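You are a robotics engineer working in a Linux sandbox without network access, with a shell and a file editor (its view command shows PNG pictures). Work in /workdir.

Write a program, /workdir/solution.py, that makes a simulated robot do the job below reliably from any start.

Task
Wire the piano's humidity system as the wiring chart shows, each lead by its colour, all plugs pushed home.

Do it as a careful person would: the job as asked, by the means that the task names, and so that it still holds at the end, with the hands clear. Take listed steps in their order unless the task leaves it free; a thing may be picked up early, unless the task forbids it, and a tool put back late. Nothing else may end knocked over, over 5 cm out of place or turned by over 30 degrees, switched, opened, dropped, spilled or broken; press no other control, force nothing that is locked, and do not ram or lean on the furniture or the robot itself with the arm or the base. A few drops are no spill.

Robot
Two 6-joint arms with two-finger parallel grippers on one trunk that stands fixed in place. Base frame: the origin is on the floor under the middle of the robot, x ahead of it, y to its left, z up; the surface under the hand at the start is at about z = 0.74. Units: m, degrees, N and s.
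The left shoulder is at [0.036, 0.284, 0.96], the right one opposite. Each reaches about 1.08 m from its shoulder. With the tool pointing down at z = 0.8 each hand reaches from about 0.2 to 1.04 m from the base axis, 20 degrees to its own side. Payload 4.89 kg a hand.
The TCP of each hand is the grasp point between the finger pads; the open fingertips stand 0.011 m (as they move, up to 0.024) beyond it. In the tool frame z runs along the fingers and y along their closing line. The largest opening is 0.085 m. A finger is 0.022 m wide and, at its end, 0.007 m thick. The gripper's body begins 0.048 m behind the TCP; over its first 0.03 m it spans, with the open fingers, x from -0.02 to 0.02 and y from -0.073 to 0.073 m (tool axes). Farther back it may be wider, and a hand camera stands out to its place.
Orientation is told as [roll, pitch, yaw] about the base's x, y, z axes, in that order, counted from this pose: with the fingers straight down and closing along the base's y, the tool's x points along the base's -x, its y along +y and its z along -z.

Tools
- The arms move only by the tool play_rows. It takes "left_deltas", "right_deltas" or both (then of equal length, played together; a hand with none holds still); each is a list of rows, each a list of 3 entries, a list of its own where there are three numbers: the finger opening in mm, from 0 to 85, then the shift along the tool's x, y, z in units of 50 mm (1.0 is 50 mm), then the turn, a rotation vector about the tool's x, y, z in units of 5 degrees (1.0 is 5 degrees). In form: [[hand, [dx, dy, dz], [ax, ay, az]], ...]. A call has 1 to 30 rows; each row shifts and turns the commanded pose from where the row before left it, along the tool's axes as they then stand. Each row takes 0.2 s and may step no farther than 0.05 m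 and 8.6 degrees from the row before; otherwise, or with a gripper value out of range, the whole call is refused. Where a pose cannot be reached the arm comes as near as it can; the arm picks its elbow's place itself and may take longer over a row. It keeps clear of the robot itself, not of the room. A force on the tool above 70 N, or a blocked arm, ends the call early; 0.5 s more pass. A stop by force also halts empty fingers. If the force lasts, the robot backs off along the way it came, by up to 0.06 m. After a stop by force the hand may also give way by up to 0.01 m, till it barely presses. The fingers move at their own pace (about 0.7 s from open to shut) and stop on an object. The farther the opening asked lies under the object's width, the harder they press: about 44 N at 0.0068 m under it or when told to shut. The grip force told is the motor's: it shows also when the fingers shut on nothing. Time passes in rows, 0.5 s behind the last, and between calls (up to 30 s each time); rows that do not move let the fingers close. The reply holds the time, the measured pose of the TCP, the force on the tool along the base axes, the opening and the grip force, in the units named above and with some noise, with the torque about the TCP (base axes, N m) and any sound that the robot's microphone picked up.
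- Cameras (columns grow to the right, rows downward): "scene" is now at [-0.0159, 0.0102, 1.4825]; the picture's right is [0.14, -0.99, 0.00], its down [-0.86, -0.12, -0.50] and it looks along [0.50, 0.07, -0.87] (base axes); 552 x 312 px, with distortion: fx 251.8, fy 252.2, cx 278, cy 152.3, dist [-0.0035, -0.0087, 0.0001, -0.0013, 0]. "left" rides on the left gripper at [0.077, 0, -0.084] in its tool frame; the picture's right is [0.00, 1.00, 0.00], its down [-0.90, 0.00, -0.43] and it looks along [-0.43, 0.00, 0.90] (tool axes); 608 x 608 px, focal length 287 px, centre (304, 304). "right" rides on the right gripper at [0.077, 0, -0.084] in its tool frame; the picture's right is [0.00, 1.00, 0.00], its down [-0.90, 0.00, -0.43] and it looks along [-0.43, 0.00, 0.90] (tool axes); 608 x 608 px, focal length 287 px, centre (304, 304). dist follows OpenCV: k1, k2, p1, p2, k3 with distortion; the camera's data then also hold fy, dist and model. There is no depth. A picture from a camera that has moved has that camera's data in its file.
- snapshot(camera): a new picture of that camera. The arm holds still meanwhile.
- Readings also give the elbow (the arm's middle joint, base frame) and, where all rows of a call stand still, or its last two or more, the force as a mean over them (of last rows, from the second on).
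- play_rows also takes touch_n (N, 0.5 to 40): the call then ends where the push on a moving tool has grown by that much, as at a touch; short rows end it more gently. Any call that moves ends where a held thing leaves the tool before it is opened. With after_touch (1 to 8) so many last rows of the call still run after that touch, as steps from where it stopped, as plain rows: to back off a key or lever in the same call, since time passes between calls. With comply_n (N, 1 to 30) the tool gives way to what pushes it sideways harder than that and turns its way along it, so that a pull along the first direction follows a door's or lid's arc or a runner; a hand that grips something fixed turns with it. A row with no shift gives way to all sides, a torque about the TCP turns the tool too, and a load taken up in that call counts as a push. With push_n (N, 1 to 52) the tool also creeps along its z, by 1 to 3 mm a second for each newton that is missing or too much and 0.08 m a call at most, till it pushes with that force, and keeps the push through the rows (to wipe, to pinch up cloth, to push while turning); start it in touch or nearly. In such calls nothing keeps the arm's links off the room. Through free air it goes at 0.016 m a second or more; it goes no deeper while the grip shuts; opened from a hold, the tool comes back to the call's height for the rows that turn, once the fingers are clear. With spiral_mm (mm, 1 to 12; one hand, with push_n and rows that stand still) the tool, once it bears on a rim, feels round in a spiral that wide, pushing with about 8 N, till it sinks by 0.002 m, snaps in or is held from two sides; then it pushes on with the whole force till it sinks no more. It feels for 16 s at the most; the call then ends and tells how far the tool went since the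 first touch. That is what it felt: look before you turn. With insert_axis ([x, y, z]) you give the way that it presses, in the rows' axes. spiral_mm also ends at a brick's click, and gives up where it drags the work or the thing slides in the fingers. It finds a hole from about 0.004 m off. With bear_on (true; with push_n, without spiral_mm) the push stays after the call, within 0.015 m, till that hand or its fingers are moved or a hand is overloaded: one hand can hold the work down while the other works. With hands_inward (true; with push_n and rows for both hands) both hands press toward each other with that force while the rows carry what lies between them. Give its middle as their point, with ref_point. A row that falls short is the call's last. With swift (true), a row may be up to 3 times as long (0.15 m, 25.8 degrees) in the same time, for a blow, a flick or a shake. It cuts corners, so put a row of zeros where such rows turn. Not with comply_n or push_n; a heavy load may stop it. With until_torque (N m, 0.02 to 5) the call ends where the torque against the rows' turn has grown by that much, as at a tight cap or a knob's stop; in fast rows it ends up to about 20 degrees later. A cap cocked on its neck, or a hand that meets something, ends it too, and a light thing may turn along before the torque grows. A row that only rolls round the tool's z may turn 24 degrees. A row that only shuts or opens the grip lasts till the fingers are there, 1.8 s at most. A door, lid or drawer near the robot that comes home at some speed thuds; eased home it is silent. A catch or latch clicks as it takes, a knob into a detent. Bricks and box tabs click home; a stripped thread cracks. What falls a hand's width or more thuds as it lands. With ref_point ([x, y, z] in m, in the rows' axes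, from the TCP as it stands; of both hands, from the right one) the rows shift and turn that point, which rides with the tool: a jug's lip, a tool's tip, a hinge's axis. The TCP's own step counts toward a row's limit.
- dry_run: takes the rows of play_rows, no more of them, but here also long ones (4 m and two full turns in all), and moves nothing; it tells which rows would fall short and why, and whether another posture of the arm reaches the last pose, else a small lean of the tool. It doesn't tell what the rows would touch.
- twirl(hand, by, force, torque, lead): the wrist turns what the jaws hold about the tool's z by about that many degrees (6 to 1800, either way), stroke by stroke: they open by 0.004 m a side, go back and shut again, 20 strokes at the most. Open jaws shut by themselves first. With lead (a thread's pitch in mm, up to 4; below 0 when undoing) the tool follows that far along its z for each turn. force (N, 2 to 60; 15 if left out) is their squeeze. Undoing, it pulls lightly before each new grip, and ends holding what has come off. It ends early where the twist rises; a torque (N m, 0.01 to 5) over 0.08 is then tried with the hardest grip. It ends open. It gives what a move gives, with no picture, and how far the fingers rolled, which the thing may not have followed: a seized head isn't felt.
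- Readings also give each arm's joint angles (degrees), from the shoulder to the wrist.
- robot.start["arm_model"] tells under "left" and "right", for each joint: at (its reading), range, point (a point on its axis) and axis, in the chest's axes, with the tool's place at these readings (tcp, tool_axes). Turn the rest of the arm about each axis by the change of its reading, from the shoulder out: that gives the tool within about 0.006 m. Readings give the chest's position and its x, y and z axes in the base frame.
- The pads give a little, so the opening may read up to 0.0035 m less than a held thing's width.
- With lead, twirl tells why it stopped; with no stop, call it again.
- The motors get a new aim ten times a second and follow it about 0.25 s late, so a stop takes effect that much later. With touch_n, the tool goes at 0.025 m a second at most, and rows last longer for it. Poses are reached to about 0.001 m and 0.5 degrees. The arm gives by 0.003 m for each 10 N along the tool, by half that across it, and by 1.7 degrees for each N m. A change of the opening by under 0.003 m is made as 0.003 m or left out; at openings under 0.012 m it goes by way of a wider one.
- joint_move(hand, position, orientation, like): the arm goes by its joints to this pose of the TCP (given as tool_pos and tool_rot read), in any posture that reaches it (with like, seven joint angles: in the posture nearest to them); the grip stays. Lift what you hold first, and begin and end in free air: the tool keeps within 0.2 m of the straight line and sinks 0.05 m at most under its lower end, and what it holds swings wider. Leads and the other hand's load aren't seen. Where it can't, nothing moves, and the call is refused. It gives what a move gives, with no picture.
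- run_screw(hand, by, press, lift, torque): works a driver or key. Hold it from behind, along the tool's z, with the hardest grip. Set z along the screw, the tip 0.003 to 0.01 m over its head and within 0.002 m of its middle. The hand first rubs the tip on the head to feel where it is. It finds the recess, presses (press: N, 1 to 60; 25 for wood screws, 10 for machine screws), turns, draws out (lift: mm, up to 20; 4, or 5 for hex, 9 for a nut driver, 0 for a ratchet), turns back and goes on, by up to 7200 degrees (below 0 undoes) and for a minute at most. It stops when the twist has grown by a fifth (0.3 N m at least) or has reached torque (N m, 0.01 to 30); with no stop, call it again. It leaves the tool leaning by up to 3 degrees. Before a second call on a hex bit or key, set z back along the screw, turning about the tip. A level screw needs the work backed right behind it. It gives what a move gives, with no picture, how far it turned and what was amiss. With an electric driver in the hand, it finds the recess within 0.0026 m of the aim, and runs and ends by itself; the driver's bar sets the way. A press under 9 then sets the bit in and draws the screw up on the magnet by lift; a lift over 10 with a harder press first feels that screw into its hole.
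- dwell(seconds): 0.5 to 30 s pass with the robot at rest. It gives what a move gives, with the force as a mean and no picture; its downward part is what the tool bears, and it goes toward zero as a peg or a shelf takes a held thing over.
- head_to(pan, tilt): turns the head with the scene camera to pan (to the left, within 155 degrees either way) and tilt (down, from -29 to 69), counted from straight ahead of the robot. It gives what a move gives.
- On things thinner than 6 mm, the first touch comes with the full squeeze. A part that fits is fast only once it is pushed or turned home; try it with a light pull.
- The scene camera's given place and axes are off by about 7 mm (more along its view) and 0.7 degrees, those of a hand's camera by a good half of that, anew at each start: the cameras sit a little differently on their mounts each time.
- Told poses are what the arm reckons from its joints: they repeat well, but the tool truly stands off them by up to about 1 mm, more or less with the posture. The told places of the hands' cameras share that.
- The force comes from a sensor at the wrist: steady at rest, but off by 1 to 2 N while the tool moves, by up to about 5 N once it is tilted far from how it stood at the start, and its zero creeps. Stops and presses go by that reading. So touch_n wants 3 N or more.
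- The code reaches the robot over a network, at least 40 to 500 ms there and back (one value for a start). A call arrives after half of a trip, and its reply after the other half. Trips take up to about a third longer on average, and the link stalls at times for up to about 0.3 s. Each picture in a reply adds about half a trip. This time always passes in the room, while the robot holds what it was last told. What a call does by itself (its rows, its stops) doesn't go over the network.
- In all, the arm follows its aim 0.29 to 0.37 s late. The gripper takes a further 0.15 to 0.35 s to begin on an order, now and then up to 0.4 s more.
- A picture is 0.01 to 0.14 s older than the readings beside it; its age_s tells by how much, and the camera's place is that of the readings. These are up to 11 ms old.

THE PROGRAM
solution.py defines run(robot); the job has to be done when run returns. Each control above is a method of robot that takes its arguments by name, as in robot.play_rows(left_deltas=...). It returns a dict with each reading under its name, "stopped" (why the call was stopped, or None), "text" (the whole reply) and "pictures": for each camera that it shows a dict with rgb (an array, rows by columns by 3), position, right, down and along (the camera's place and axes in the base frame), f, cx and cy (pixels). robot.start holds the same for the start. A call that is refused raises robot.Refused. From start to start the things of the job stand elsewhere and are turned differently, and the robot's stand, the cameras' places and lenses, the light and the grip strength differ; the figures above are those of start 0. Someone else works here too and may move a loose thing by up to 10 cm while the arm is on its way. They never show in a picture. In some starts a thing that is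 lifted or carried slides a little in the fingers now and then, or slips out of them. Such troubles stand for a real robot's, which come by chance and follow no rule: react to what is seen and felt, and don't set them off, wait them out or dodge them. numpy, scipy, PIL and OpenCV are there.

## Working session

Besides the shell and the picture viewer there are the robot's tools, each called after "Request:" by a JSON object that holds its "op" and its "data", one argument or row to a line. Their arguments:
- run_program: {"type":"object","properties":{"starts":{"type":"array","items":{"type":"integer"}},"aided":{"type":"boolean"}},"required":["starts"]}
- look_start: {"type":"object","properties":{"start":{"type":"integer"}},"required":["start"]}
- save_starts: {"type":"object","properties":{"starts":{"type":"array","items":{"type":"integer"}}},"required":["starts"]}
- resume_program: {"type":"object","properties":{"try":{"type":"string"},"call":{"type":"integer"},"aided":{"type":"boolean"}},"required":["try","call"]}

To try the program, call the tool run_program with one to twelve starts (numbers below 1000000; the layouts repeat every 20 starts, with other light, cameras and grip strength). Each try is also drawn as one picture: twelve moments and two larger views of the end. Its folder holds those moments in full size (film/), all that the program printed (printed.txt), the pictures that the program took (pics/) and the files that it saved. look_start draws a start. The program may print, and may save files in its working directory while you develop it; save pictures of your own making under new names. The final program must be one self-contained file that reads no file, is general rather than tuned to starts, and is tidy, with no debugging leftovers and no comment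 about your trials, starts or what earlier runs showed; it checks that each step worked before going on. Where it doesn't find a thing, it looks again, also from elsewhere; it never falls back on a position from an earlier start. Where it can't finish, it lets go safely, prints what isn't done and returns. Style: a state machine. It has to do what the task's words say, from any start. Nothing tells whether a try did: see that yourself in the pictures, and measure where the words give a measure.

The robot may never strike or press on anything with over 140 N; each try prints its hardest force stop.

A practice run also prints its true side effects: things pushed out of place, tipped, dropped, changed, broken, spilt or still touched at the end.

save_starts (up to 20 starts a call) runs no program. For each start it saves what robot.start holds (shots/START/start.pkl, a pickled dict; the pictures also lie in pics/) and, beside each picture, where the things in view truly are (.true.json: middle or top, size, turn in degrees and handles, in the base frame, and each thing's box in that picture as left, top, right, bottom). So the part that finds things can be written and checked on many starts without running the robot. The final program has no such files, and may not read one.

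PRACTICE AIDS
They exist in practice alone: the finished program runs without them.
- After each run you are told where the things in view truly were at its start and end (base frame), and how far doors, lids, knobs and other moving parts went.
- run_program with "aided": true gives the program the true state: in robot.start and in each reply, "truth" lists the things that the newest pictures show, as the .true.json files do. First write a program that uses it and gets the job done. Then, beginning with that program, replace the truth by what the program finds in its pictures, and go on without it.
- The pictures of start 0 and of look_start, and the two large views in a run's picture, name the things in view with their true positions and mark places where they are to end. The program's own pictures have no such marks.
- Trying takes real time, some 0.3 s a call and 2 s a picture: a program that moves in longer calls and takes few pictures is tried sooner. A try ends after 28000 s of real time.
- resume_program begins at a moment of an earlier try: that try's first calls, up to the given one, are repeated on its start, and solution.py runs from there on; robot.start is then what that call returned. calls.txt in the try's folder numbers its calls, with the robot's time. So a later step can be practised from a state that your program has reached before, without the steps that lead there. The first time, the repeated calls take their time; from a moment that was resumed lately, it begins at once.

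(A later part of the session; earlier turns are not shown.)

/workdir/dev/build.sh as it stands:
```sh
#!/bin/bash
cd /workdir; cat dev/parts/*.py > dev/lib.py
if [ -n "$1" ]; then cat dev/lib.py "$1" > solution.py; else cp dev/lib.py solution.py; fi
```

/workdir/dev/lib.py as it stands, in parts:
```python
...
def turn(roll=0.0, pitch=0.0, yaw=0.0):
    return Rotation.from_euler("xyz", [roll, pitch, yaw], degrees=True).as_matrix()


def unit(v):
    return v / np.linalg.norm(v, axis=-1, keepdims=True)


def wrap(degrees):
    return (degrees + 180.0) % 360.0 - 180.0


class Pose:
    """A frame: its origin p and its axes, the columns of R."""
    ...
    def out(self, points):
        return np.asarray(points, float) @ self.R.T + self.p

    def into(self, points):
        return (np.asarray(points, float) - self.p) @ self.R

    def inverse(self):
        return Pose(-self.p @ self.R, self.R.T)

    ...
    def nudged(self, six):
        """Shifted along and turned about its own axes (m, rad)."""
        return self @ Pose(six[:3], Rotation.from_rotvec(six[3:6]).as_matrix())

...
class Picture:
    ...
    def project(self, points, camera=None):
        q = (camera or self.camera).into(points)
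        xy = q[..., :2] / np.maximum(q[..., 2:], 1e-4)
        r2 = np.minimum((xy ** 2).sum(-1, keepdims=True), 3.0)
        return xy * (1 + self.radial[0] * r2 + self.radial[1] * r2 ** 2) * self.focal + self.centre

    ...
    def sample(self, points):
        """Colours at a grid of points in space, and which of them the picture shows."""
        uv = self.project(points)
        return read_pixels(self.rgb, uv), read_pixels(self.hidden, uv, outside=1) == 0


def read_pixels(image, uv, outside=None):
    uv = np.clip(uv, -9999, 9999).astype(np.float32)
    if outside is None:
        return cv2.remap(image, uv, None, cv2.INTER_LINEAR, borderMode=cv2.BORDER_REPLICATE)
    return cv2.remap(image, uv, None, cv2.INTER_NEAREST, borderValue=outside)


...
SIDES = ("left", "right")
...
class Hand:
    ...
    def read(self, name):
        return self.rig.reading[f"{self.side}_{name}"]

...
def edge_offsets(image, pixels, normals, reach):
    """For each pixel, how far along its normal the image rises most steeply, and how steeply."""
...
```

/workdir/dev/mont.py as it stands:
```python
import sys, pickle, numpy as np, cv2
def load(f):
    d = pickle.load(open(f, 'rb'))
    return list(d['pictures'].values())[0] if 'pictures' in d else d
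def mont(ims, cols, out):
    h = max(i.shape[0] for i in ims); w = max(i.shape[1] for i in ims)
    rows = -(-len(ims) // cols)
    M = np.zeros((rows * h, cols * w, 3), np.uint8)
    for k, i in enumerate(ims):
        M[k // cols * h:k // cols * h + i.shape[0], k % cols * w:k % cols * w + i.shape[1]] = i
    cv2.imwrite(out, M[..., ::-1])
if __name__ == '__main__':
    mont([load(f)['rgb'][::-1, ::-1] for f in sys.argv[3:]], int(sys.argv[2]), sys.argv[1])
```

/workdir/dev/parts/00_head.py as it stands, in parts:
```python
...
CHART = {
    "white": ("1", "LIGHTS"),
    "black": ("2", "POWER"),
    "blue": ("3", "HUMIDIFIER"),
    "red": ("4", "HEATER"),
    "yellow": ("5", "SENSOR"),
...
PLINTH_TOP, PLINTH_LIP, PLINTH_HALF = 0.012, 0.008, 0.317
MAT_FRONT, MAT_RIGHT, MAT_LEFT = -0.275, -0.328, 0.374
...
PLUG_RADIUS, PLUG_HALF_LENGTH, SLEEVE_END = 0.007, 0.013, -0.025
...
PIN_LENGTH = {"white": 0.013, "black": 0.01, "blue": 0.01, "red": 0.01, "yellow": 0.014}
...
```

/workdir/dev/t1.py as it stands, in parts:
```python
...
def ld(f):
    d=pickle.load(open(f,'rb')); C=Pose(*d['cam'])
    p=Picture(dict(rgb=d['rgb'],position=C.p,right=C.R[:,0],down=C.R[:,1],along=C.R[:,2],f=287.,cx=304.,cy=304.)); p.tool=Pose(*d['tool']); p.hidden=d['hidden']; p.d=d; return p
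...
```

```bash
cd /workdir && cat > dev/parts/30_leads.py <<'EOF'


# ---------------------------------------------------------------- seeing the leads from above
COLOURS = tuple(CHART)
CELL = 0.001


def ramp(value, low, high):
    return np.clip((value - low) / (high - low), 0.0, 1.0)


def likeness(rgb, table, brightness):
    """How much each pixel looks like each lead, 0 to 1, beside a table of that colour and brightness."""
    red, green, blue = np.moveaxis(np.log((rgb + 8) / (table + 8)), -1, 0)
    light = np.log((rgb.mean(-1) + 8) / (brightness + 8))
    grey = 1 - ramp(np.maximum(abs(red - blue - 0.1), abs(red - green)), 0.3, 0.45)
    bright = min(0.3, 0.7 * math.log(263 / (table.mean() + 8)))
    return {
        "red": ramp(red - green, 0.35, 0.6),
        "yellow": ramp(green - blue, 0.45, 0.7) * (1 - ramp(red - green, 0.45, 0.7)),
        "blue": ramp(blue - red, 0.35, 0.65),
        "white": ramp(light, 0.5 * bright, bright) * grey,
        "black": ramp(-light, 0.35, 0.6) * grey,
    }


class TopView:
    """A picture redrawn on the level of the lying plugs, a millimetre a cell."""

    def __init__(self, picture):
        self.picture = picture
        self.origin = np.array([MAT_FRONT - 0.01, MAT_RIGHT - 0.1])
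        x, y = np.meshgrid(np.arange(self.origin[0], 0.03, CELL), np.arange(self.origin[1], MAT_LEFT + 0.01, CELL),
                           indexing="ij")
        rgb, seen = picture.sample(np.stack([x, y, np.full_like(x, PLUG_RADIUS)], -1))
        self.seen = seen & (x > MAT_FRONT) & (y < MAT_LEFT) & ((x < -PLINTH_LIP) | (abs(y) > PLINTH_HALF + 0.01))
        mat = self.seen & (y > MAT_RIGHT)
        table = np.median(rgb[mat], axis=0) if mat.any() else np.full(3, 110.0)
        grey = np.where(self.seen, rgb.mean(-1), table.mean()).astype(np.uint8)
        brightness = cv2.medianBlur(grey, 61).astype(np.float32)
        self.rgb = rgb
        self.like = {colour: (layer * self.seen).astype(np.float32)
                     for colour, layer in likeness(rgb, table, brightness).items()}

    def at(self, layer, points):
        """A layer's values under points in space."""
        cells = (np.asarray(points)[..., :2] - self.origin) / CELL
        flat = read_pixels(np.asarray(layer, np.float32), cells.reshape(1, -1, 2)[..., ::-1], outside=0)
        return flat.reshape(cells.shape[:-1])


@lru_cache(maxsize=None)
def plug_stencil(front, yaw):
    """Weights round a lying plug: body and cord count for it; the same colour beside and ahead, against."""
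    x, y = np.mgrid[-50:51, -50:51].astype(np.float32)
    cos, sin = math.cos(math.radians(yaw)), math.sin(math.radians(yaw))
    along, across = x * cos + y * sin, abs(y * cos - x * sin)
    stencil = np.zeros_like(x)
    for x0, x1, y0, y1, weight in ((-12, 12, 0, 6, 0.75), (-32, -14, 0, 2, 0.25), (-13, 13, 10, 13, -0.5),
                                   (-30, -17, 5.5, 9, -0.3), (front, front + 14, 0, 6, -0.5)):
        zone = (along >= x0) & (along <= x1) & (across >= y0) & (across <= y1)
        stencil += zone * np.float32(weight / zone.sum())
    return stencil


def find_plugs(view, colour):
    """Lying plugs of one colour: (score, pose), best first."""
    layer = view.like[colour]
    thick = cv2.blur(layer, (9, 9))
    found = []
    for _ in range(12):
        i, j = np.unravel_index(thick.argmax(), thick.shape)
        if thick[i, j] < 0.6:
            break
        thick[max(i - 16, 0):i + 17, max(j - 16, 0):j + 17] = 0
        patch = cv2.getRectSubPix(layer, (141, 141), (float(j), float(i)))
        scores = np.array([cv2.matchTemplate(patch, plug_stencil(28 if colour == "white" else 16, yaw), cv2.TM_CCORR)
                           for yaw in range(0, 360, 6)])
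        k, a, b = np.unravel_index(scores.argmax(), scores.shape)
        place = view.origin + CELL * np.array([i + a - 20, j + b - 20])
        found.append((float(scores.max()), Pose([*place, PLUG_RADIUS], turn(yaw=6 * k))))
    distinct = []
    for score, pose in sorted(found, key=lambda item: -item[0]):
        if score > 0.5 and all(np.linalg.norm(pose.p - other.p) > 0.013 for _, other in distinct):
            distinct.append((score, pose))
    return distinct
EOF
dev/build.sh /tmp/x.py; cat > dev/t6.py <<'EOF'
import sys,glob,time; sys.path.insert(0,'dev')
from t1 import *
outs=[]
for f in sys.argv[1:]:
        p=ld(f); B=Pose(*p.d['board'])
        t0=time.time(); v=TopView(p)
        im=np.clip(v.rgb*1.2,0,255).astype(np.uint8).copy(); im[~v.seen]//=3
        line=f[5:22]
        for c in COLOURS:
            tr=[t for t in p.d['truth'] if t['name']==c+' plug']
            line+=' |'+c[:3]
            for sc,P in find_plugs(v,c):
                best=min(tr,key=lambda t:np.linalg.norm(B.into(t['centre'])[:2]-P.p[:2]))
                d=P.into(B.into(best['centre']))
                line+=' %.2f'%sc+('(%d,%d,%d)'%(d[0]*1000,d[1]*1000,wrap(best['yaw']+90-P.yaw-B.yaw)) if np.linalg.norm(d)<0.03 else 'FP')
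                a=((P.p[:2]-v.origin)/CELL)[::-1]; b=((P.out([0.03,0,0])[:2]-v.origin)/CELL)[::-1]
                cv2.arrowedLine(im,tuple(a.astype(int)),tuple(b.astype(int)),(0,255,0),1)
        print(line,'%.1fs'%(time.time()-t0))
        outs.append(im[::-1,::-1])
mont(outs[:8],2,'v/m.png')
EOF
python3 dev/t6.py runs/011_start*/survey_*.pkl
```

```text
011_start13/surve |whi 1.00(-4,0,0) 0.99(-4,0,0) |bla 0.91(-3,0,3) 0.87(-2,0,-2) 0.55FP |blu 0.99(-4,0,1) 0.97(0,-1,-1) |red 0.99(-4,0,-1) 0.98(-3,0,0) 0.50FP |yel 0.99(0,0,0) 0.97(-1,0,0) 1.7s
011_start13/surve |whi 0.99(-4,-1,0) 0.97(-2,0,0) |bla 0.90(-2,1,3) 0.87(-4,0,-2) 0.59FP 0.55FP 0.53FP |blu 0.99(-2,0,1) 0.99(-1,-1,-1) |red 1.00(-2,0,-1) 0.98(-4,-1,0) 0.51FP 0.50FP |yel 0.98(-1,0,0) 0.98(-2,0,0) 1.7s
011_start14/surve |whi 0.99(-4,0,3) 0.99(-5,1,-2) |bla 0.89(-2,1,0) 0.82(-2,-2,2) 0.68FP 0.58FP |blu 0.99(-3,-2,0) 0.96(-1,1,2) |red 0.99(-2,-2,-1) 0.99(-2,1,0) |yel 0.99(-1,-1,0) 0.96(0,1,0) 1.5s
011_start14/surve |whi 1.00(-5,1,4) 0.99(-4,0,-1) |bla 0.90(-2,0,0) 0.82(-3,-1,-2) 0.71FP |blu 0.97(-1,2,3) 0.97(-6,0,0) |red 0.99(-3,0,0) 0.97(-2,0,0) |yel 0.94(-3,0,0) 0.67(2,0,0) 1.6s
011_start16/surve |whi 0.99(-4,-2,0) 0.99(-3,2,0) |bla 0.89(-2,-1,2) 0.86(-3,1,-3) 0.71FP 0.59FP |blu 0.99(-1,1,0) 0.99(-3,-2,0) |red 1.00(0,-2,0) 0.99(-4,1,-2) |yel 0.96(0,2,0) 0.96(-2,-2,-5) 1.6s
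011_start16/surve |whi 0.99(-2,0,0) 0.99(-6,0,6) |bla 0.90(-4,-1,3) 0.86(0,1,-2) 0.59FP |blu 1.00(0,0,0) 0.99(-5,0,0) 0.55(-22,0,168) |red 1.00(-3,-2,1) 0.99(-2,1,-1) |yel 0.98(-2,0,1) 0.97(1,0,1) 1.5s
011_start17/surve |whi 0.99(-5,0,0) 0.99(-2,0,0) |bla 0.93(-1,0,2) 0.79(0,0,-3) 0.72FP 0.59FP |blu 0.99(-1,0,0) 0.99(-2,0,-1) |red 1.00(-2,0,-1) 0.98(-2,0,-1) 0.51FP |yel 0.98(0,-1,-1) 0.97(-1,0,1) 1.7s
011_start17/surve |whi 0.99(-5,1,0) 0.98(-3,0,6) |bla 0.91(-1,-2,3) 0.81(-2,1,3) 0.67FP 0.59FP |blu 0.99(-1,1,0) 0.99(-2,-1,0) |red 0.99(-3,-2,0) 0.97(-3,1,0) 0.51FP |yel 0.99(0,-2,0) 0.98(-1,1,2) 1.6s
011_start19/surve |whi 1.00(-4,1,0) 1.00(-5,0,0) |bla 0.87(-3,0,2) 0.86(-1,0,3) 0.70FP 0.57FP |blu 0.97(-1,1,0) 0.95(-2,0,-1) |red 0.99(-2,0,1) 0.98(-3,-1,-1) |yel 0.98(-1,1,0) 0.97(1,0,0) 1.5s
011_start19/surve |whi 0.99(-6,0,0) 0.99(-5,1,0) |bla 0.87(-2,2,2) 0.86(-4,-2,-2) 0.57FP |blu 0.99(-1,-1,0) 0.97(-2,2,4) |red 0.99(-3,-1,1) 0.98(-2,2,4) |yel 0.99(0,-1,0) 0.99(0,1,0) 1.6s
011_start5/survey |whi 1.00(-5,1,3) 1.00(-4,0,-2) |bla 0.85(-1,-1,0) 0.81(-2,0,0) 0.58FP |blu 1.00(-1,1,0) 0.99(-4,0,0) 0.50FP |red 1.00(0,0,0) 0.99(-3,-1,0) 0.64(-13,0,167) |yel 0.98(0,0,2) 0.98(0,1,2) 1.8s
011_start5/survey |whi 0.99(-4,1,4) 0.99(-3,0,-1) |bla 0.88(-3,-1,0) 0.83(0,0,1) 0.60FP |blu 0.99(0,0,1) 0.99(-6,0,0) |red 0.99(0,0,0) 0.99(-5,0,0) |yel 0.99(1,0,3) 0.97(-2,0,3) 1.5s
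011_start6/survey |whi 0.99(-5,-2,-4) 0.99(-4,1,1) |bla 0.85(-1,-1,0) 0.76(-1,0,-1) 0.66FP 0.60FP 0.59FP |blu 0.96(-3,-1,-4) 0.96(-2,0,1) |red 1.00(0,0,0) 0.98(-3,0,-2) |yel 0.98(0,0,1) 0.96(0,1,0) 1.7s
011_start6/survey |whi 0.98(-4,3,1) 0.98(-6,-3,-4) |bla 0.87(-2,-3,0) 0.78(-1,2,-1) 0.69FP 0.59FP |blu 0.96(-2,-2,1) 0.96(-1,2,1) |red 1.00(-1,-1,0) 0.99(-3,3,-2) |yel 0.97(0,3,0) 0.93(1,-3,1) 1.6s
011_start7/survey |whi 0.99(-3,-3,-4) 0.99(-4,2,1) |bla 0.89(-2,0,2) 0.85(-5,-1,-3) 0.65FP 0.59FP |blu 0.99(-1,0,0) 0.99(-1,-1,0) |red 1.00(-1,1,-1) 0.98(-4,0,3) 0.55FP 0.55FP |yel 0.98(0,-1,0) 0.95(0,1,-2) 1.8s
011_start7/survey |whi 0.99(-3,0,1) 0.99(-6,-2,-4) |bla 0.91(0,0,2) 0.87(-5,-1,-3) 0.58FP 0.56FP |blu 0.98(0,0,0) 0.97(-3,0,0) |red 0.99(0,1,-1) 0.98(-5,0,3) 0.54FP |yel 0.96(-1,0,0) 0.95(1,0,-2) 1.7s
```

View /workdir/v/m.png

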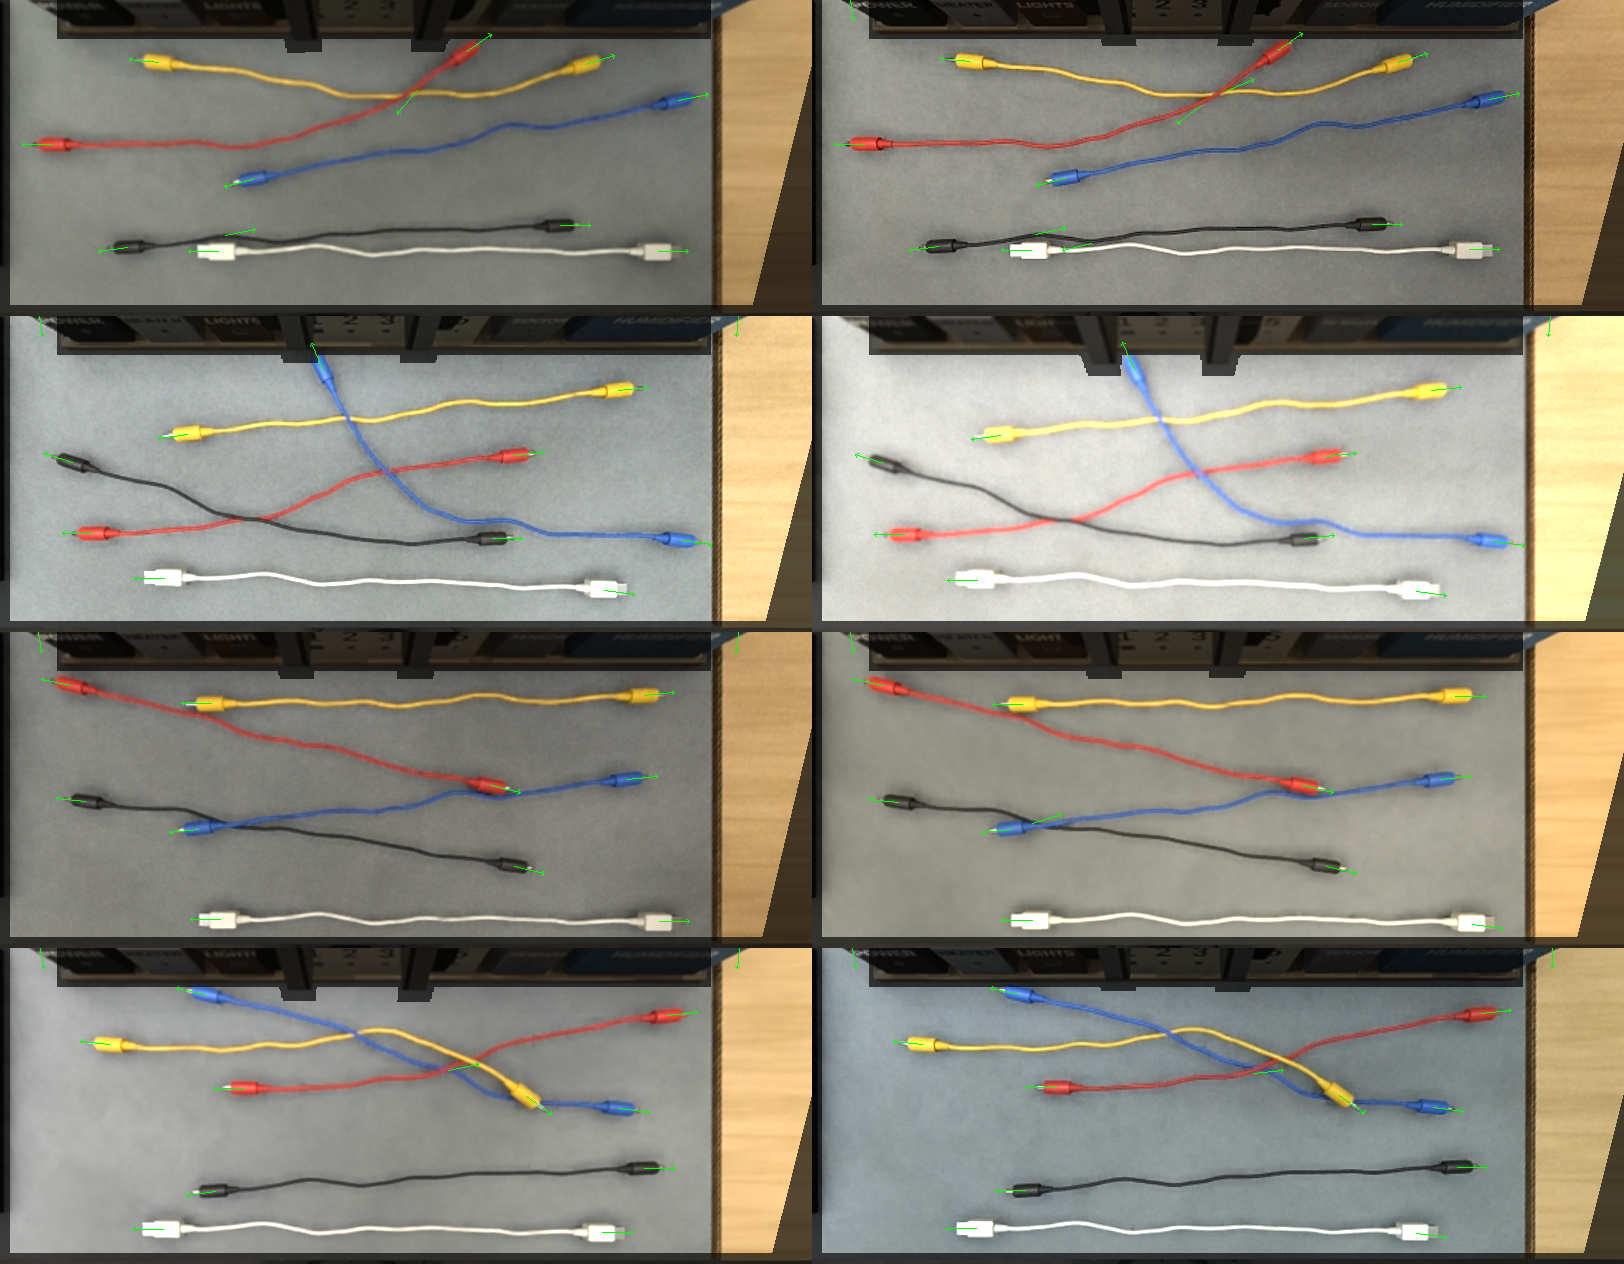

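```bash
cd /workdir && cat > dev/t7.py <<'EOF'
import sys,glob,time; sys.path.insert(0,'dev')
from t1 import *
for f in sorted(glob.glob('runs/011_start*/survey_*.pkl')):
    p=ld(f); B=Pose(*p.d['board']); v=TopView(p)
    table=np.median(v.rgb[v.seen],axis=0)
    line=f[9:11]+f[14:17]+str(table.astype(int))
    for c in COLOURS:
        t=[t for t in p.d['truth'] if t['name']==c+' plug'][0]
        P=B.inverse()@Pose(t['centre'],turn(yaw=t['yaw']+90))
        g=P.out(np.stack(np.meshgrid(np.linspace(-.008,.008,9),np.linspace(-.004,.004,5),[0.003]),-1)[:,:,0])
        col=p.sample(g)[0].reshape(-1,3).mean(0)
        line+=' %s%s'%(c[:3],(col/table).round(2))
    print(line)
outs=[]
for s in (14,13,16):
  for k in 'ab':
    for side in SIDES:
      for c in COLOURS:
        try: p=ld(f'runs/011_start{s}/{c}_{side}_{k}.pkl')
        except: outs.append(np.zeros((10,10,3),np.uint8)); continue
        uv=p.project(Pose(*p.d['true']).p); r=45 if k=='a' else 60
        im=cv2.getRectSubPix(p.rgb.astype(np.uint8),(2*r,2*r),tuple(uv))
        outs.append(cv2.resize(im,(180,180),interpolation=cv2.INTER_CUBIC)[::-1,::-1])
mont(outs,10,'v/m.png')
EOF
python3 dev/t7.py
```

```text
st13/[100 101  92] whi[2.18 2.13 2.1 ] bla[0.51 0.49 0.49] blu[0.59 0.85 1.48] red[1.8  0.62 0.57] yel[2.08 1.69 0.56]
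st13/[113 111  99] whi[2.05 2.02 2.08] bla[0.47 0.46 0.47] blu[0.58 0.85 1.54] red[1.7  0.59 0.55] yel[2.01 1.66 0.54]
st14/[138 142 136] whi[1.82 1.79 1.84] bla[0.48 0.46 0.46] blu[0.58 0.86 1.49] red[1.53 0.58 0.53] yel[1.69 1.43 0.56]
st14/[178 177 167] whi[1.42 1.43 1.52] bla[0.53 0.51 0.51] blu[0.59 0.85 1.42] red[1.38 0.56 0.52] yel[1.42 1.41 0.75]
st16/[104 103  95] whi[2.09 2.03 1.99] bla[0.54 0.52 0.53] blu[0.56 0.83 1.48] red[1.61 0.58 0.54] yel[1.99 1.6  0.53]
st16/[126 124 112] whi[2.01 1.98 1.93] bla[0.49 0.47 0.47] blu[0.54 0.81 1.43] red[1.53 0.56 0.5 ] yel[1.89 1.52 0.51]
st17/[127 127 120] whi[1.99 1.94 1.97] bla[0.51 0.49 0.5 ] blu[0.64 0.92 1.6 ] red[1.56 0.6  0.57] yel[1.94 1.64 0.65]
st17/[115 123 119] whi[1.97 1.9  1.9 ] bla[0.49 0.47 0.48] blu[0.61 0.88 1.55] red[1.54 0.58 0.55] yel[1.97 1.63 0.62]
st19/[118 119 114] whi[2.   1.93 1.91] bla[0.53 0.51 0.52] blu[0.58 0.84 1.47] red[1.55 0.6  0.57] yel[1.99 1.64 0.62]
st19/[130 135 126] whi[1.96 1.89 1.9 ] bla[0.53 0.52 0.53] blu[0.61 0.87 1.48] red[1.57 0.6  0.56] yel[1.87 1.53 0.52]
st5/s[108 111 109] whi[2.16 2.11 2.06] bla[0.58 0.56 0.57] blu[0.62 0.89 1.55] red[1.72 0.64 0.59] yel[2.17 1.78 0.63]
st5/s[89 91 88] whi[2.04 1.98 1.96] bla[0.51 0.49 0.49] blu[0.59 0.87 1.53] red[1.62 0.59 0.55] yel[1.98 1.63 0.57]
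st6/s[153 152 153] whi[1.66 1.67 1.66] bla[0.58 0.56 0.57] blu[0.57 0.86 1.46] red[1.54 0.61 0.57] yel[1.64 1.52 0.6 ]
st6/s[149 150 148] whi[1.61 1.59 1.61] bla[0.6  0.58 0.59] blu[0.57 0.81 1.31] red[1.41 0.58 0.51] yel[1.49 1.34 0.65]
st7/s[140 143 145] whi[1.81 1.77 1.74] bla[0.5  0.48 0.49] blu[0.58 0.84 1.42] red[1.56 0.63 0.6 ] yel[1.78 1.57 0.69]
st7/s[124 129 136] whi[1.78 1.73 1.69] bla[0.46 0.45 0.45] blu[0.58 0.83 1.39] red[1.49 0.59 0.56] yel[1.76 1.52 0.68]
```

View /workdir/v/m.png

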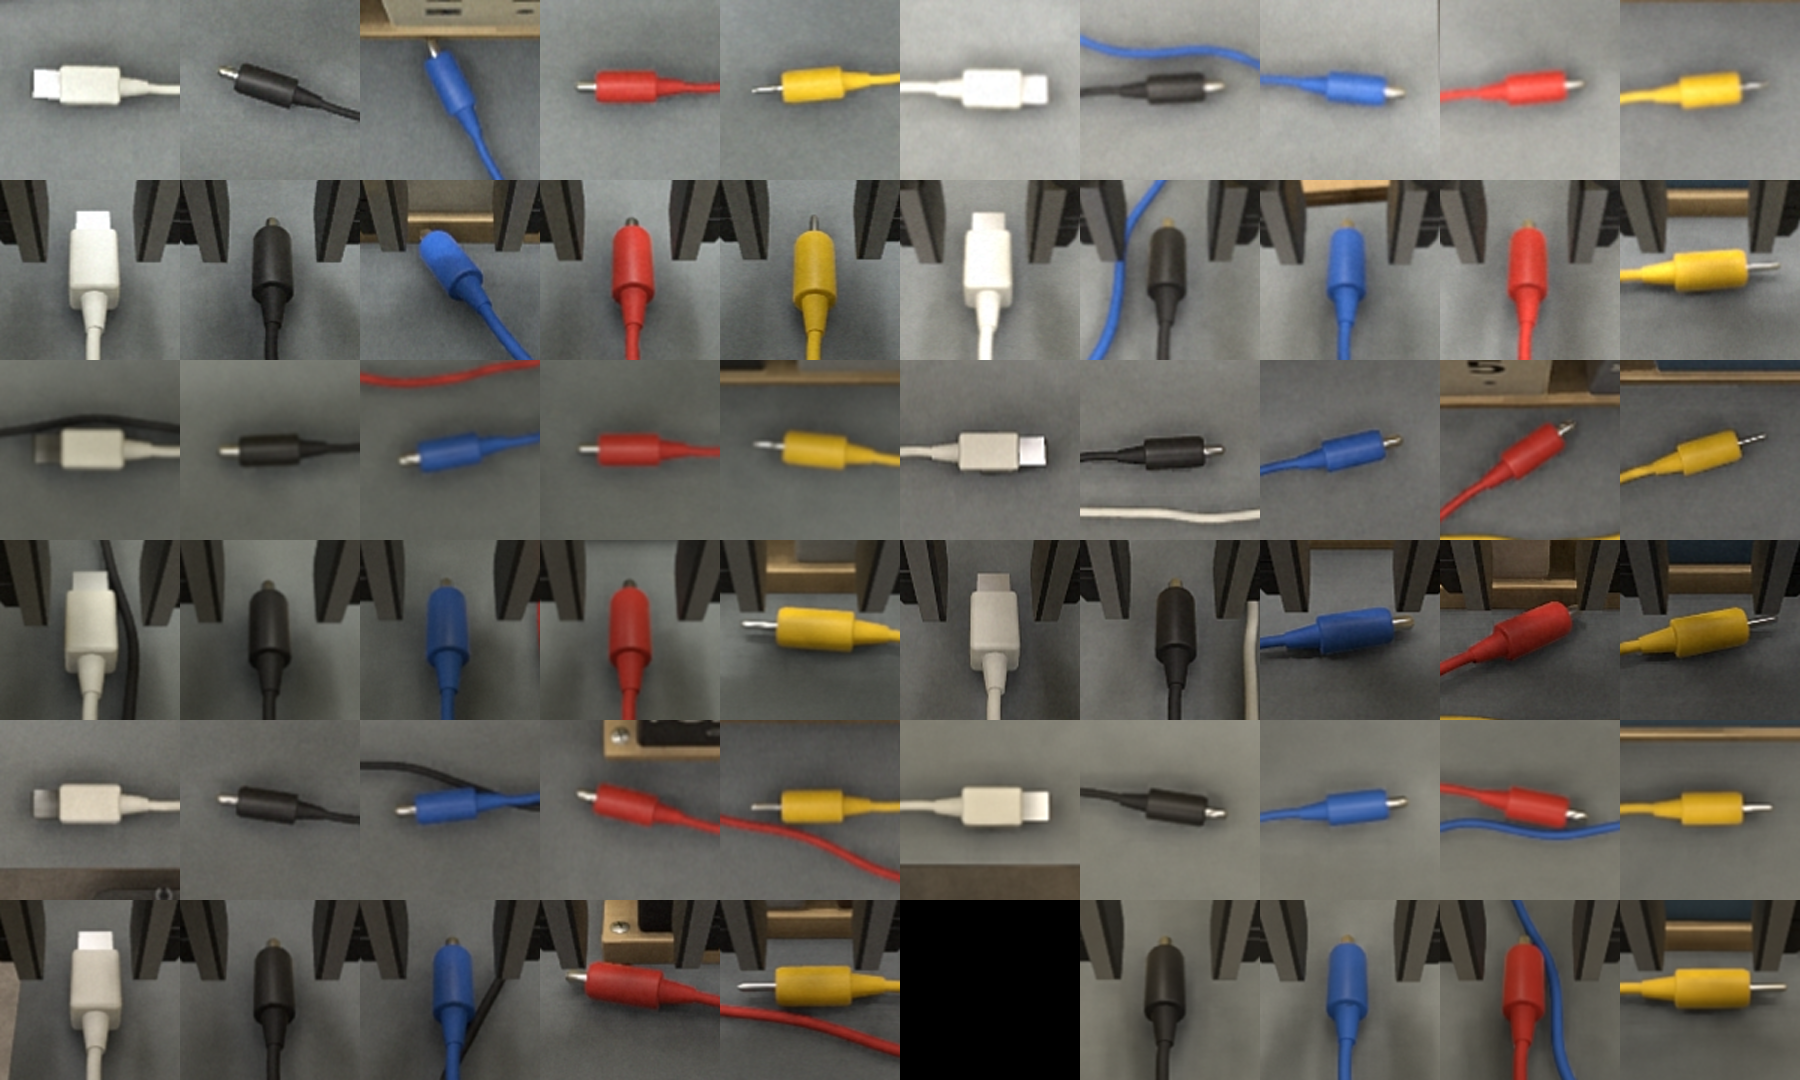

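```bash
cd /workdir && python3 - <<'EOF'
p='dev/parts/30_leads.py'; s=open(p).read()
s=s.replace('''    bright = min(0.3, 0.7 * math.log(263 / (table.mean() + 8)))
''','''    headroom = math.log(263 / (table.mean() + 8))
    bright, golden = min(0.36, 0.7 * headroom), min(0.46, headroom) + 0.45
''').replace('ramp(green - blue, 0.45, 0.7)','ramp(green - blue, 0.45 * golden, 0.7 * golden)')
s=s.replace("self.seen = seen & (x > MAT_FRONT) & (y < MAT_LEFT) & ((x < -PLINTH_LIP) | (abs(y) > PLINTH_HALF + 0.01))\n","self.seen = seen\n")
s=s.replace("self.origin = np.array([MAT_FRONT - 0.01, MAT_RIGHT - 0.1])","self.origin = np.array([MAT_FRONT, MAT_RIGHT - 0.1])")
s=s.replace("np.arange(self.origin[0], 0.03, CELL), np.arange(self.origin[1], MAT_LEFT + 0.01, CELL),\n                           indexing","np.arange(MAT_FRONT, -PLINTH_LIP, CELL), np.arange(self.origin[1], MAT_LEFT, CELL),\n                           indexing")
s=s.replace("thick = cv2.blur(layer, (9, 9))","thick = cv2.blur(layer, (9, 9)) - 0.6 * cv2.blur(layer, (45, 45))").replace("if thick[i, j] < 0.6:","if thick[i, j] < 0.5:")
s=s.replace("patch = cv2.getRectSubPix(layer, (141, 141), (float(j), float(i)))","patch = np.pad(layer, 70)[i:i + 141, j:j + 141]")
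open(p,'w').write(s)
EOF
cat > dev/parts/35_fit.py <<'EOF'


# ---------------------------------------------------------------- a plug's pose in space
CONTRAST = {"white": (0.35, 0.35, 0.3), "black": (-0.5, -0.5, -0.5), "blue": (-0.7, 0.0, 0.7),
            "red": (0.6, -0.6, 0.0), "yellow": (0.35, 0.35, -0.7)}


@lru_cache(maxsize=None)
def plug_parts(colour):
    """Body, sleeve, the first bit of cord and the pin, as convex sets of corners in the plug's frame."""
    def tube(*sections):
        return np.array([(x, r * math.cos(a), r * math.sin(a))
                         for x, r in sections for a in np.arange(20) * math.pi / 10])

    def box(back, front, y, z):
        return np.array(list(product((back, front), (-y, y), (-z, z))))

    half, tip = PLUG_HALF_LENGTH, PLUG_HALF_LENGTH + PIN_LENGTH[colour]
    if colour == "white":
        body, pin = box(-half, half, 0.008, PLUG_RADIUS), box(half, tip, 0.0065, 0.0045)
    else:
        body, pin = tube((-half, PLUG_RADIUS), (half, PLUG_RADIUS)), tube((half, 0.002), (tip, 0.002))
    return body, tube((-half, 0.0046), (SLEEVE_END, 0.0029)), tube((SLEEVE_END, 0.003), (-0.035, 0.003)), pin


def plug_outline(picture, plug, colour):
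    """Points of the plug, in its frame, on the outline of body and sleeve; and the way inward in the picture."""
    parts = plug_parts(colour)
    corners = [picture.project(plug.out(part)).astype(np.float32) for part in parts]
    hulls = [cv2.convexHull(own, returnPoints=False)[:, 0] for own in corners]
    points, normals = [], []
    for k in (0, 1):
        others = [corners[n][hulls[n]] for n in range(4) if n != k and (n < 3 or colour == "white")]
        for a, b in zip(hulls[k], np.roll(hulls[k], -1)):
            edge = corners[k][b] - corners[k][a]
            count = max(1, round(np.linalg.norm(edge) / 2))
            for share in (np.arange(count) + 0.5) / count:
                pixel = (corners[k][a] + share * edge).tolist()
                if all(cv2.pointPolygonTest(other, pixel, True) < -1.0 for other in others):
                    points.append(parts[k][a] + share * (parts[k][b] - parts[k][a]))
                    normals.append(unit(edge)[::-1] * (-1, 1))
    return np.reshape(points, (-1, 3)), np.reshape(normals, (-1, 2))


def plug_edges(picture, plug, colour, reach):
    """The outline's visible points, the edges found near them, their normals and which edges are clear."""
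    points, normals = plug_outline(picture, plug, colour)
    pixels = picture.project(plug.out(points))
    shown = read_pixels(picture.hidden, pixels[None], outside=1)[0] == 0
    points, normals, pixels = points[shown], normals[shown], pixels[shown]
    if len(points) < 8:
        return np.zeros((0, 3)), np.zeros((0, 2)), np.zeros((0, 2)), np.zeros(0, bool)
    image = picture.rgb @ np.array(CONTRAST[colour], np.float32)
    offsets, slopes = edge_offsets(image, pixels, normals, reach)
    clear = (slopes > 0.035 * np.median(picture.rgb[picture.hidden == 0][::50])) & (abs(offsets) < reach - 0.6)
    return points, pixels + offsets[:, None] * normals, normals, clear


def fit_plug(pictures, colour, guess, spread, reaches=(7.0, 4.0, 2.5)):
    """Fits the plug's outline to pictures. The spread tells how far it may be from the guess
    (along, across, up in m; pitch, yaw in degrees). Returns its pose and the share of the outline
    that fits in the last picture."""
    sigma = np.array([*spread[:3], *np.radians(spread[3:])])

    def pose(x):
        x = x * sigma
        return guess.nudged([*x[:3], 0.0, *x[3:]])

    def misfits(x, edges):
        return [((picture.project(pose(x).out(points)) - pixels) * normals).sum(1)
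                for picture, (points, pixels, normals, _) in zip(pictures, edges)]

    def residuals(x, edges):
        off = np.concatenate([misfit[edge[3]] for misfit, edge in zip(misfits(x, edges), edges)])
        return np.concatenate([0.7 * np.sign(off) * np.sqrt(np.log1p(off ** 2)), x])

    x = np.zeros(5)
    for reach in reaches:
        edges = [plug_edges(picture, pose(x), colour, reach) for picture in pictures]
        x = least_squares(residuals, x, args=(edges,), max_nfev=20).x
    fitting = (abs(misfits(x, edges)[-1]) < 1.3) & edges[-1][3]
    return pose(x), float(fitting.mean()) if len(fitting) else 0.0
EOF
dev/build.sh /tmp/x.py; cat > dev/t8.py <<'EOF'
import sys,glob,time,os; sys.path.insert(0,'dev')
from t1 import *
def pitch(P): return -math.degrees(math.asin(P.R[2,0]))
def draw(p,P,c,r,size=240):
    uv=p.project(P.p); k=size/(2*r); o=np.round(uv)-r
    im=cv2.warpAffine(p.rgb,np.array([[k,0,-k*o[0]],[0,k,-k*o[1]]]),(size,size),flags=cv2.INTER_CUBIC)
    im=np.clip(im,0,255).astype(np.uint8)
    pts,px,n,cl=plug_edges(p,P,c,2.5)
    for q in p.project(P.out(pts)): cv2.circle(im,tuple(np.round((q-o)*k).astype(int)),0,(0,255,0),-1)
    for q in px[cl]: cv2.circle(im,tuple(np.round((q-o)*k).astype(int)),0,(255,0,255),-1)
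    return im[::-1,::-1]
if __name__=='__main__':
  outs=[]; E={c:[] for c in COLOURS}
  for s in map(int,sys.argv[1:]):
    for side in SIDES:
      for c in COLOURS:
        if not os.path.exists(f'runs/011_start{s}/{c}_{side}_b.pkl'): continue
        a,b=[ld(f'runs/011_start{s}/{c}_{side}_{k}.pkl') for k in 'ab']
        T=Pose(*a.d['true']); t0=time.time()
        sc,P0=min(find_plugs(TopView(a),c),key=lambda f:np.linalg.norm(f[1].p-T.p))
        P1,q1=fit_plug([a],c,P0,(0.004,0.004,0.0005,1,8))
        P2,q2=fit_plug([a,b],c,P1,(0.003,0.003,0.004,10,5))
        e=[*(T.into(P2.p)[:2]*1000),P2.p[2]*1000,pitch(P2),wrap(P2.yaw-T.yaw),q1,q2]; E[c].append(e)
        print(s,side,c,'%.2f'%sc,np.round(e,2),'%.1fs'%(time.time()-t0))
        outs+=[draw(a,P2,c,30,180),draw(b,P2,c,55,180)]
  for c in COLOURS: print(c,np.mean(E[c],0).round(2),np.std(E[c],0).round(2))
  mont(outs[:60],10,'v/m.png')
EOF
python3 dev/t8.py 13 14 17 5 6 7 16 19
```

```text
13 left white 0.98 [ 0.37 -0.26  6.86 -3.18 -0.29  1.    0.91] 0.3s
13 left black 0.80 [ 0.71  0.26  5.77  6.66 -0.42  0.96  1.  ] 0.5s
13 left blue 0.98 [1.06 0.93 6.4  7.97 0.24 0.96 1.  ] 0.2s
13 left red 0.99 [ 0.59 -0.01  6.62  7.24 -0.47  0.96  1.  ] 0.2s
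13 left yellow 1.00 [-2.2  -0.33  6.89  0.74 -0.54  0.96  0.95] 0.2s
13 right white 0.97 [ 0.87 -1.36  5.04  9.52 -0.01  0.76  1.  ] 0.3s
13 right black 0.84 [ 1.4  -1.94  6.53  6.63 -0.37  1.    1.  ] 0.3s
13 right blue 1.00 [ 1.39 -0.52  6.03  0.06  0.02  0.98  0.95] 0.2s
13 right red 0.99 [ 0.45 -0.89  6.31  2.05  1.    1.    0.99] 0.3s
13 right yellow 1.00 [-0.82 -0.68  5.84  0.17 -0.27  0.98  0.99] 0.3s
14 left white 0.98 [ 1.2  -1.33  5.38  9.66  0.33  0.93  0.97] 0.3s
14 left black 0.76 [ 1.84 -0.89  6.2   6.43 -0.07  1.    1.  ] 0.4s
14 left blue 0.99 [ 2.97 -1.52  5.66  3.41 -1.79  0.96  1.  ] 0.3s
14 left red 0.98 [ 1.28 -0.99  6.62  6.98 -0.02  0.98  1.  ] 0.2s
14 left yellow 1.00 [-1.61 -1.57  7.01  7.85 -0.51  0.98  1.  ] 0.2s
14 right white 0.98 [ 2.45  0.68  6.26 -3.63  0.57  1.    0.92] 0.3s
14 right black 0.77 [ 4.83  0.94  4.17  6.21 -0.02  0.94  1.  ] 0.3s
14 right blue 0.99 [2.99 1.13 5.9  7.23 0.22 0.96 1.  ] 0.3s
14 right red 0.99 [2.76 0.78 6.2  6.99 0.8  0.98 1.  ] 0.2s
14 right yellow 0.99 [-0.05  0.06  7.02  0.61 -0.14  0.96  0.97] 0.2s
17 left white 0.98 [ 1.74  0.27  5.26  9.73 -0.46  0.96  0.95] 0.3s
17 left black 0.80 [2.54 0.89 6.37 7.32 0.02 0.98 1.  ] 0.3s
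17 left blue 0.99 [ 1.63  0.33  7.04 -0.33  0.62  0.96  0.95] 0.2s
17 left red 0.98 [ 2.62  0.84  6.62  8.26 -0.15  0.96  1.  ] 0.3s
17 left yellow 1.00 [ 0.49  0.66  6.67  8.5  -0.19  0.96  1.  ] 0.3s
17 right white 0.96 [ 0.27  1.65  4.55  8.84 -0.32  0.64  1.  ] 0.3s
17 right black 0.85 [0.27 1.62 5.36 4.32 0.12 1.   1.  ] 0.2s
17 right blue 1.00 [0.74 0.83 5.67 5.87 0.5  0.96 1.  ] 0.3s
17 right red 0.99 [0.33 1.28 5.62 0.45 0.77 0.98 0.97] 0.3s
17 right yellow 1.00 [-2.16  0.21 10.08  6.53  0.62  1.    1.  ] 0.3s
5 left white 0.98 [ 0.25 -0.7   5.53  9.41  0.16  0.85  0.97] 0.3s
5 left black 0.72 [ 1.11 -0.57  6.97  7.36 -0.16  1.    1.  ] 0.3s
5 left blue 1.00 [ 0.72 -0.96  7.88  9.76 -0.5   0.98  0.96] 0.4s
5 left red 1.00 [ 0.25 -0.35  7.34  7.24  0.21  0.96  1.  ] 0.3s
5 left yellow 0.99 [-1.26 -0.97  7.43  0.08  0.07  0.98  0.94] 0.2s
5 right white 0.98 [ 3.21  0.23  5.68 -2.85  0.04  0.98  0.92] 0.3s
5 right black 0.87 [ 2.76  0.61  6.44  6.89 -0.14  0.98  1.  ] 0.4s
5 right blue 0.99 [3.39 0.23 6.21 7.02 0.47 0.96 1.  ] 0.3s
5 right red 0.98 [3.07 0.15 6.45 6.33 0.45 0.98 1.  ] 0.3s
5 right yellow 0.99 [ 0.71  0.09  7.04  0.09 -0.67  0.96  0.99] 0.3s
6 left white 0.97 [ 1.51  0.62  3.9   6.22 -0.23  0.91  0.99] 0.3s
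6 left black 0.82 [0.61 1.71 6.37 5.54 0.27 1.   1.  ] 0.4s
6 left blue 0.97 [1.07 1.02 5.85 6.74 0.1  0.96 1.  ] 0.3s
6 left red 1.00 [-0.    0.54  7.06  0.46 -0.1   0.96  0.94] 0.3s
6 left yellow 1.00 [-2.86  1.16  7.83  2.5  -0.69  0.96  0.58] 0.4s
6 right white 0.97 [ 0.83 -3.03  5.76  9.83 -0.33  0.98  0.95] 0.3s
6 right black 0.74 [ 1.04 -3.38  6.72 -0.24 -0.14  1.    0.9 ] 0.4s
6 right blue 0.97 [ 1.42 -2.64  6.29  6.97  0.01  0.96  1.  ] 0.3s
6 right red 0.97 [ 1.37 -3.31  6.69 -0.03  0.05  0.96  0.94] 0.3s
6 right yellow 0.98 [-1.25 -3.26  6.94  0.27  0.09  0.98  0.94] 0.3s
7 left white 0.97 [1.95 1.71 5.16 9.03 0.25 0.98 0.99] 0.3s
7 left black 0.81 [2.32 1.89 5.84 5.11 0.31 0.96 1.  ] 0.3s
7 left blue 0.99 [1.88 1.2  6.18 7.64 0.7  0.96 1.  ] 0.3s
7 left red 0.98 [ 1.33  1.32  6.96  0.66 -0.06  0.96  0.94] 0.4s
7 left yellow 1.00 [-1.13  0.84  6.98  0.52  0.02  0.96  0.82] 0.3s
7 right white 0.98 [-1.17 -0.98  6.18  9.8   0.24  0.98  0.97] 0.3s
7 right black 0.84 [-0.89 -0.44  6.78  8.52 -0.19  0.98  1.  ] 0.3s
7 right blue 0.99 [ 0.02 -0.46  6.58  8.98  0.18  0.94  1.  ] 0.3s
7 right red 0.99 [-0.77 -1.56  6.72  1.94  1.22  0.96  0.88] 0.6s
7 right yellow 0.96 [-2.88 -1.24  6.86  1.17  0.64  0.96  0.94] 0.3s
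16 left white 0.98 [ 0.92 -1.99  6.03 10.24 -0.4   0.96  1.  ] 0.3s
16 left black 0.75 [ 1.33 -1.39  6.68  7.32  0.33  0.96  1.  ] 0.4s
16 left blue 1.00 [ 1.35 -1.26  7.43  7.41  0.52  0.96  1.  ] 0.3s
16 left red 0.99 [ 2.31 -1.81  6.81 -0.46  0.33  0.98  0.95] 0.2s
16 left yellow 0.98 [-1.33 -1.54  6.86  0.59  0.18  0.98  0.95] 0.3s
16 right black 0.89 [3.07 1.63 6.2  5.82 0.54 1.   1.  ] 0.3s
16 right blue 0.99 [3.93 0.91 6.16 6.97 0.68 0.98 1.  ] 0.3s
16 right red 1.00 [ 2.84  1.97  6.9   5.86 -0.18  0.98  1.  ] 0.3s
16 right yellow 0.99 [ 0.78  0.69  6.92  0.63 -0.09  0.96  0.96] 0.3s
19 left white 0.99 [ 1.03 -0.32  6.5  10.64 -0.71  0.98  0.98] 0.3s
19 left black 0.73 [ 2.94 -0.42  6.33  7.95 -0.56  1.    1.  ] 0.3s
19 left blue 0.97 [ 3.74 -0.34  5.91  9.16 -0.17  0.98  1.  ] 0.4s
19 left red 0.98 [ 1.79  0.34  7.68  8.03 -0.28  0.98  1.  ] 0.3s
19 left yellow 0.99 [-1.27 -0.01  7.57  0.19  0.02  0.98  0.94] 0.2s
19 right white 0.98 [ 0.75  1.01  5.6  10.24 -0.02  0.64  0.99] 0.3s
19 right black 0.84 [1.82 1.75 6.63 5.88 0.3  1.   1.  ] 0.3s
19 right blue 0.99 [1.12 0.88 6.38 6.39 0.48 0.98 0.99] 0.3s
19 right red 0.99 [ 1.58  1.32  6.97  6.28 -0.23  0.98  1.  ] 0.2s
19 right yellow 1.00 [-1.27  0.93  7.09  6.54  0.2   0.98  1.  ] 0.2s
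white [ 1.08 -0.25  5.58  6.9  -0.08  0.9   0.97] [1.   1.29 0.73 5.15 0.34 0.12 0.03]
black [ 1.73  0.14  6.21  6.11 -0.01  0.99  0.99] [1.31 1.49 0.66 1.94 0.3  0.02 0.02]
blue [ 1.84 -0.02  6.35  6.33  0.14  0.97  0.99] [1.15 1.1  0.6  2.82 0.59 0.01 0.02]
red [ 1.36 -0.02  6.72  4.27  0.21  0.97  0.97] [1.12 1.35 0.46 3.23 0.49 0.01 0.04]
yellow [-1.13 -0.31  7.19  2.31 -0.08  0.97  0.94] [1.1  1.14 0.85 2.99 0.39 0.01 0.1 ]
```

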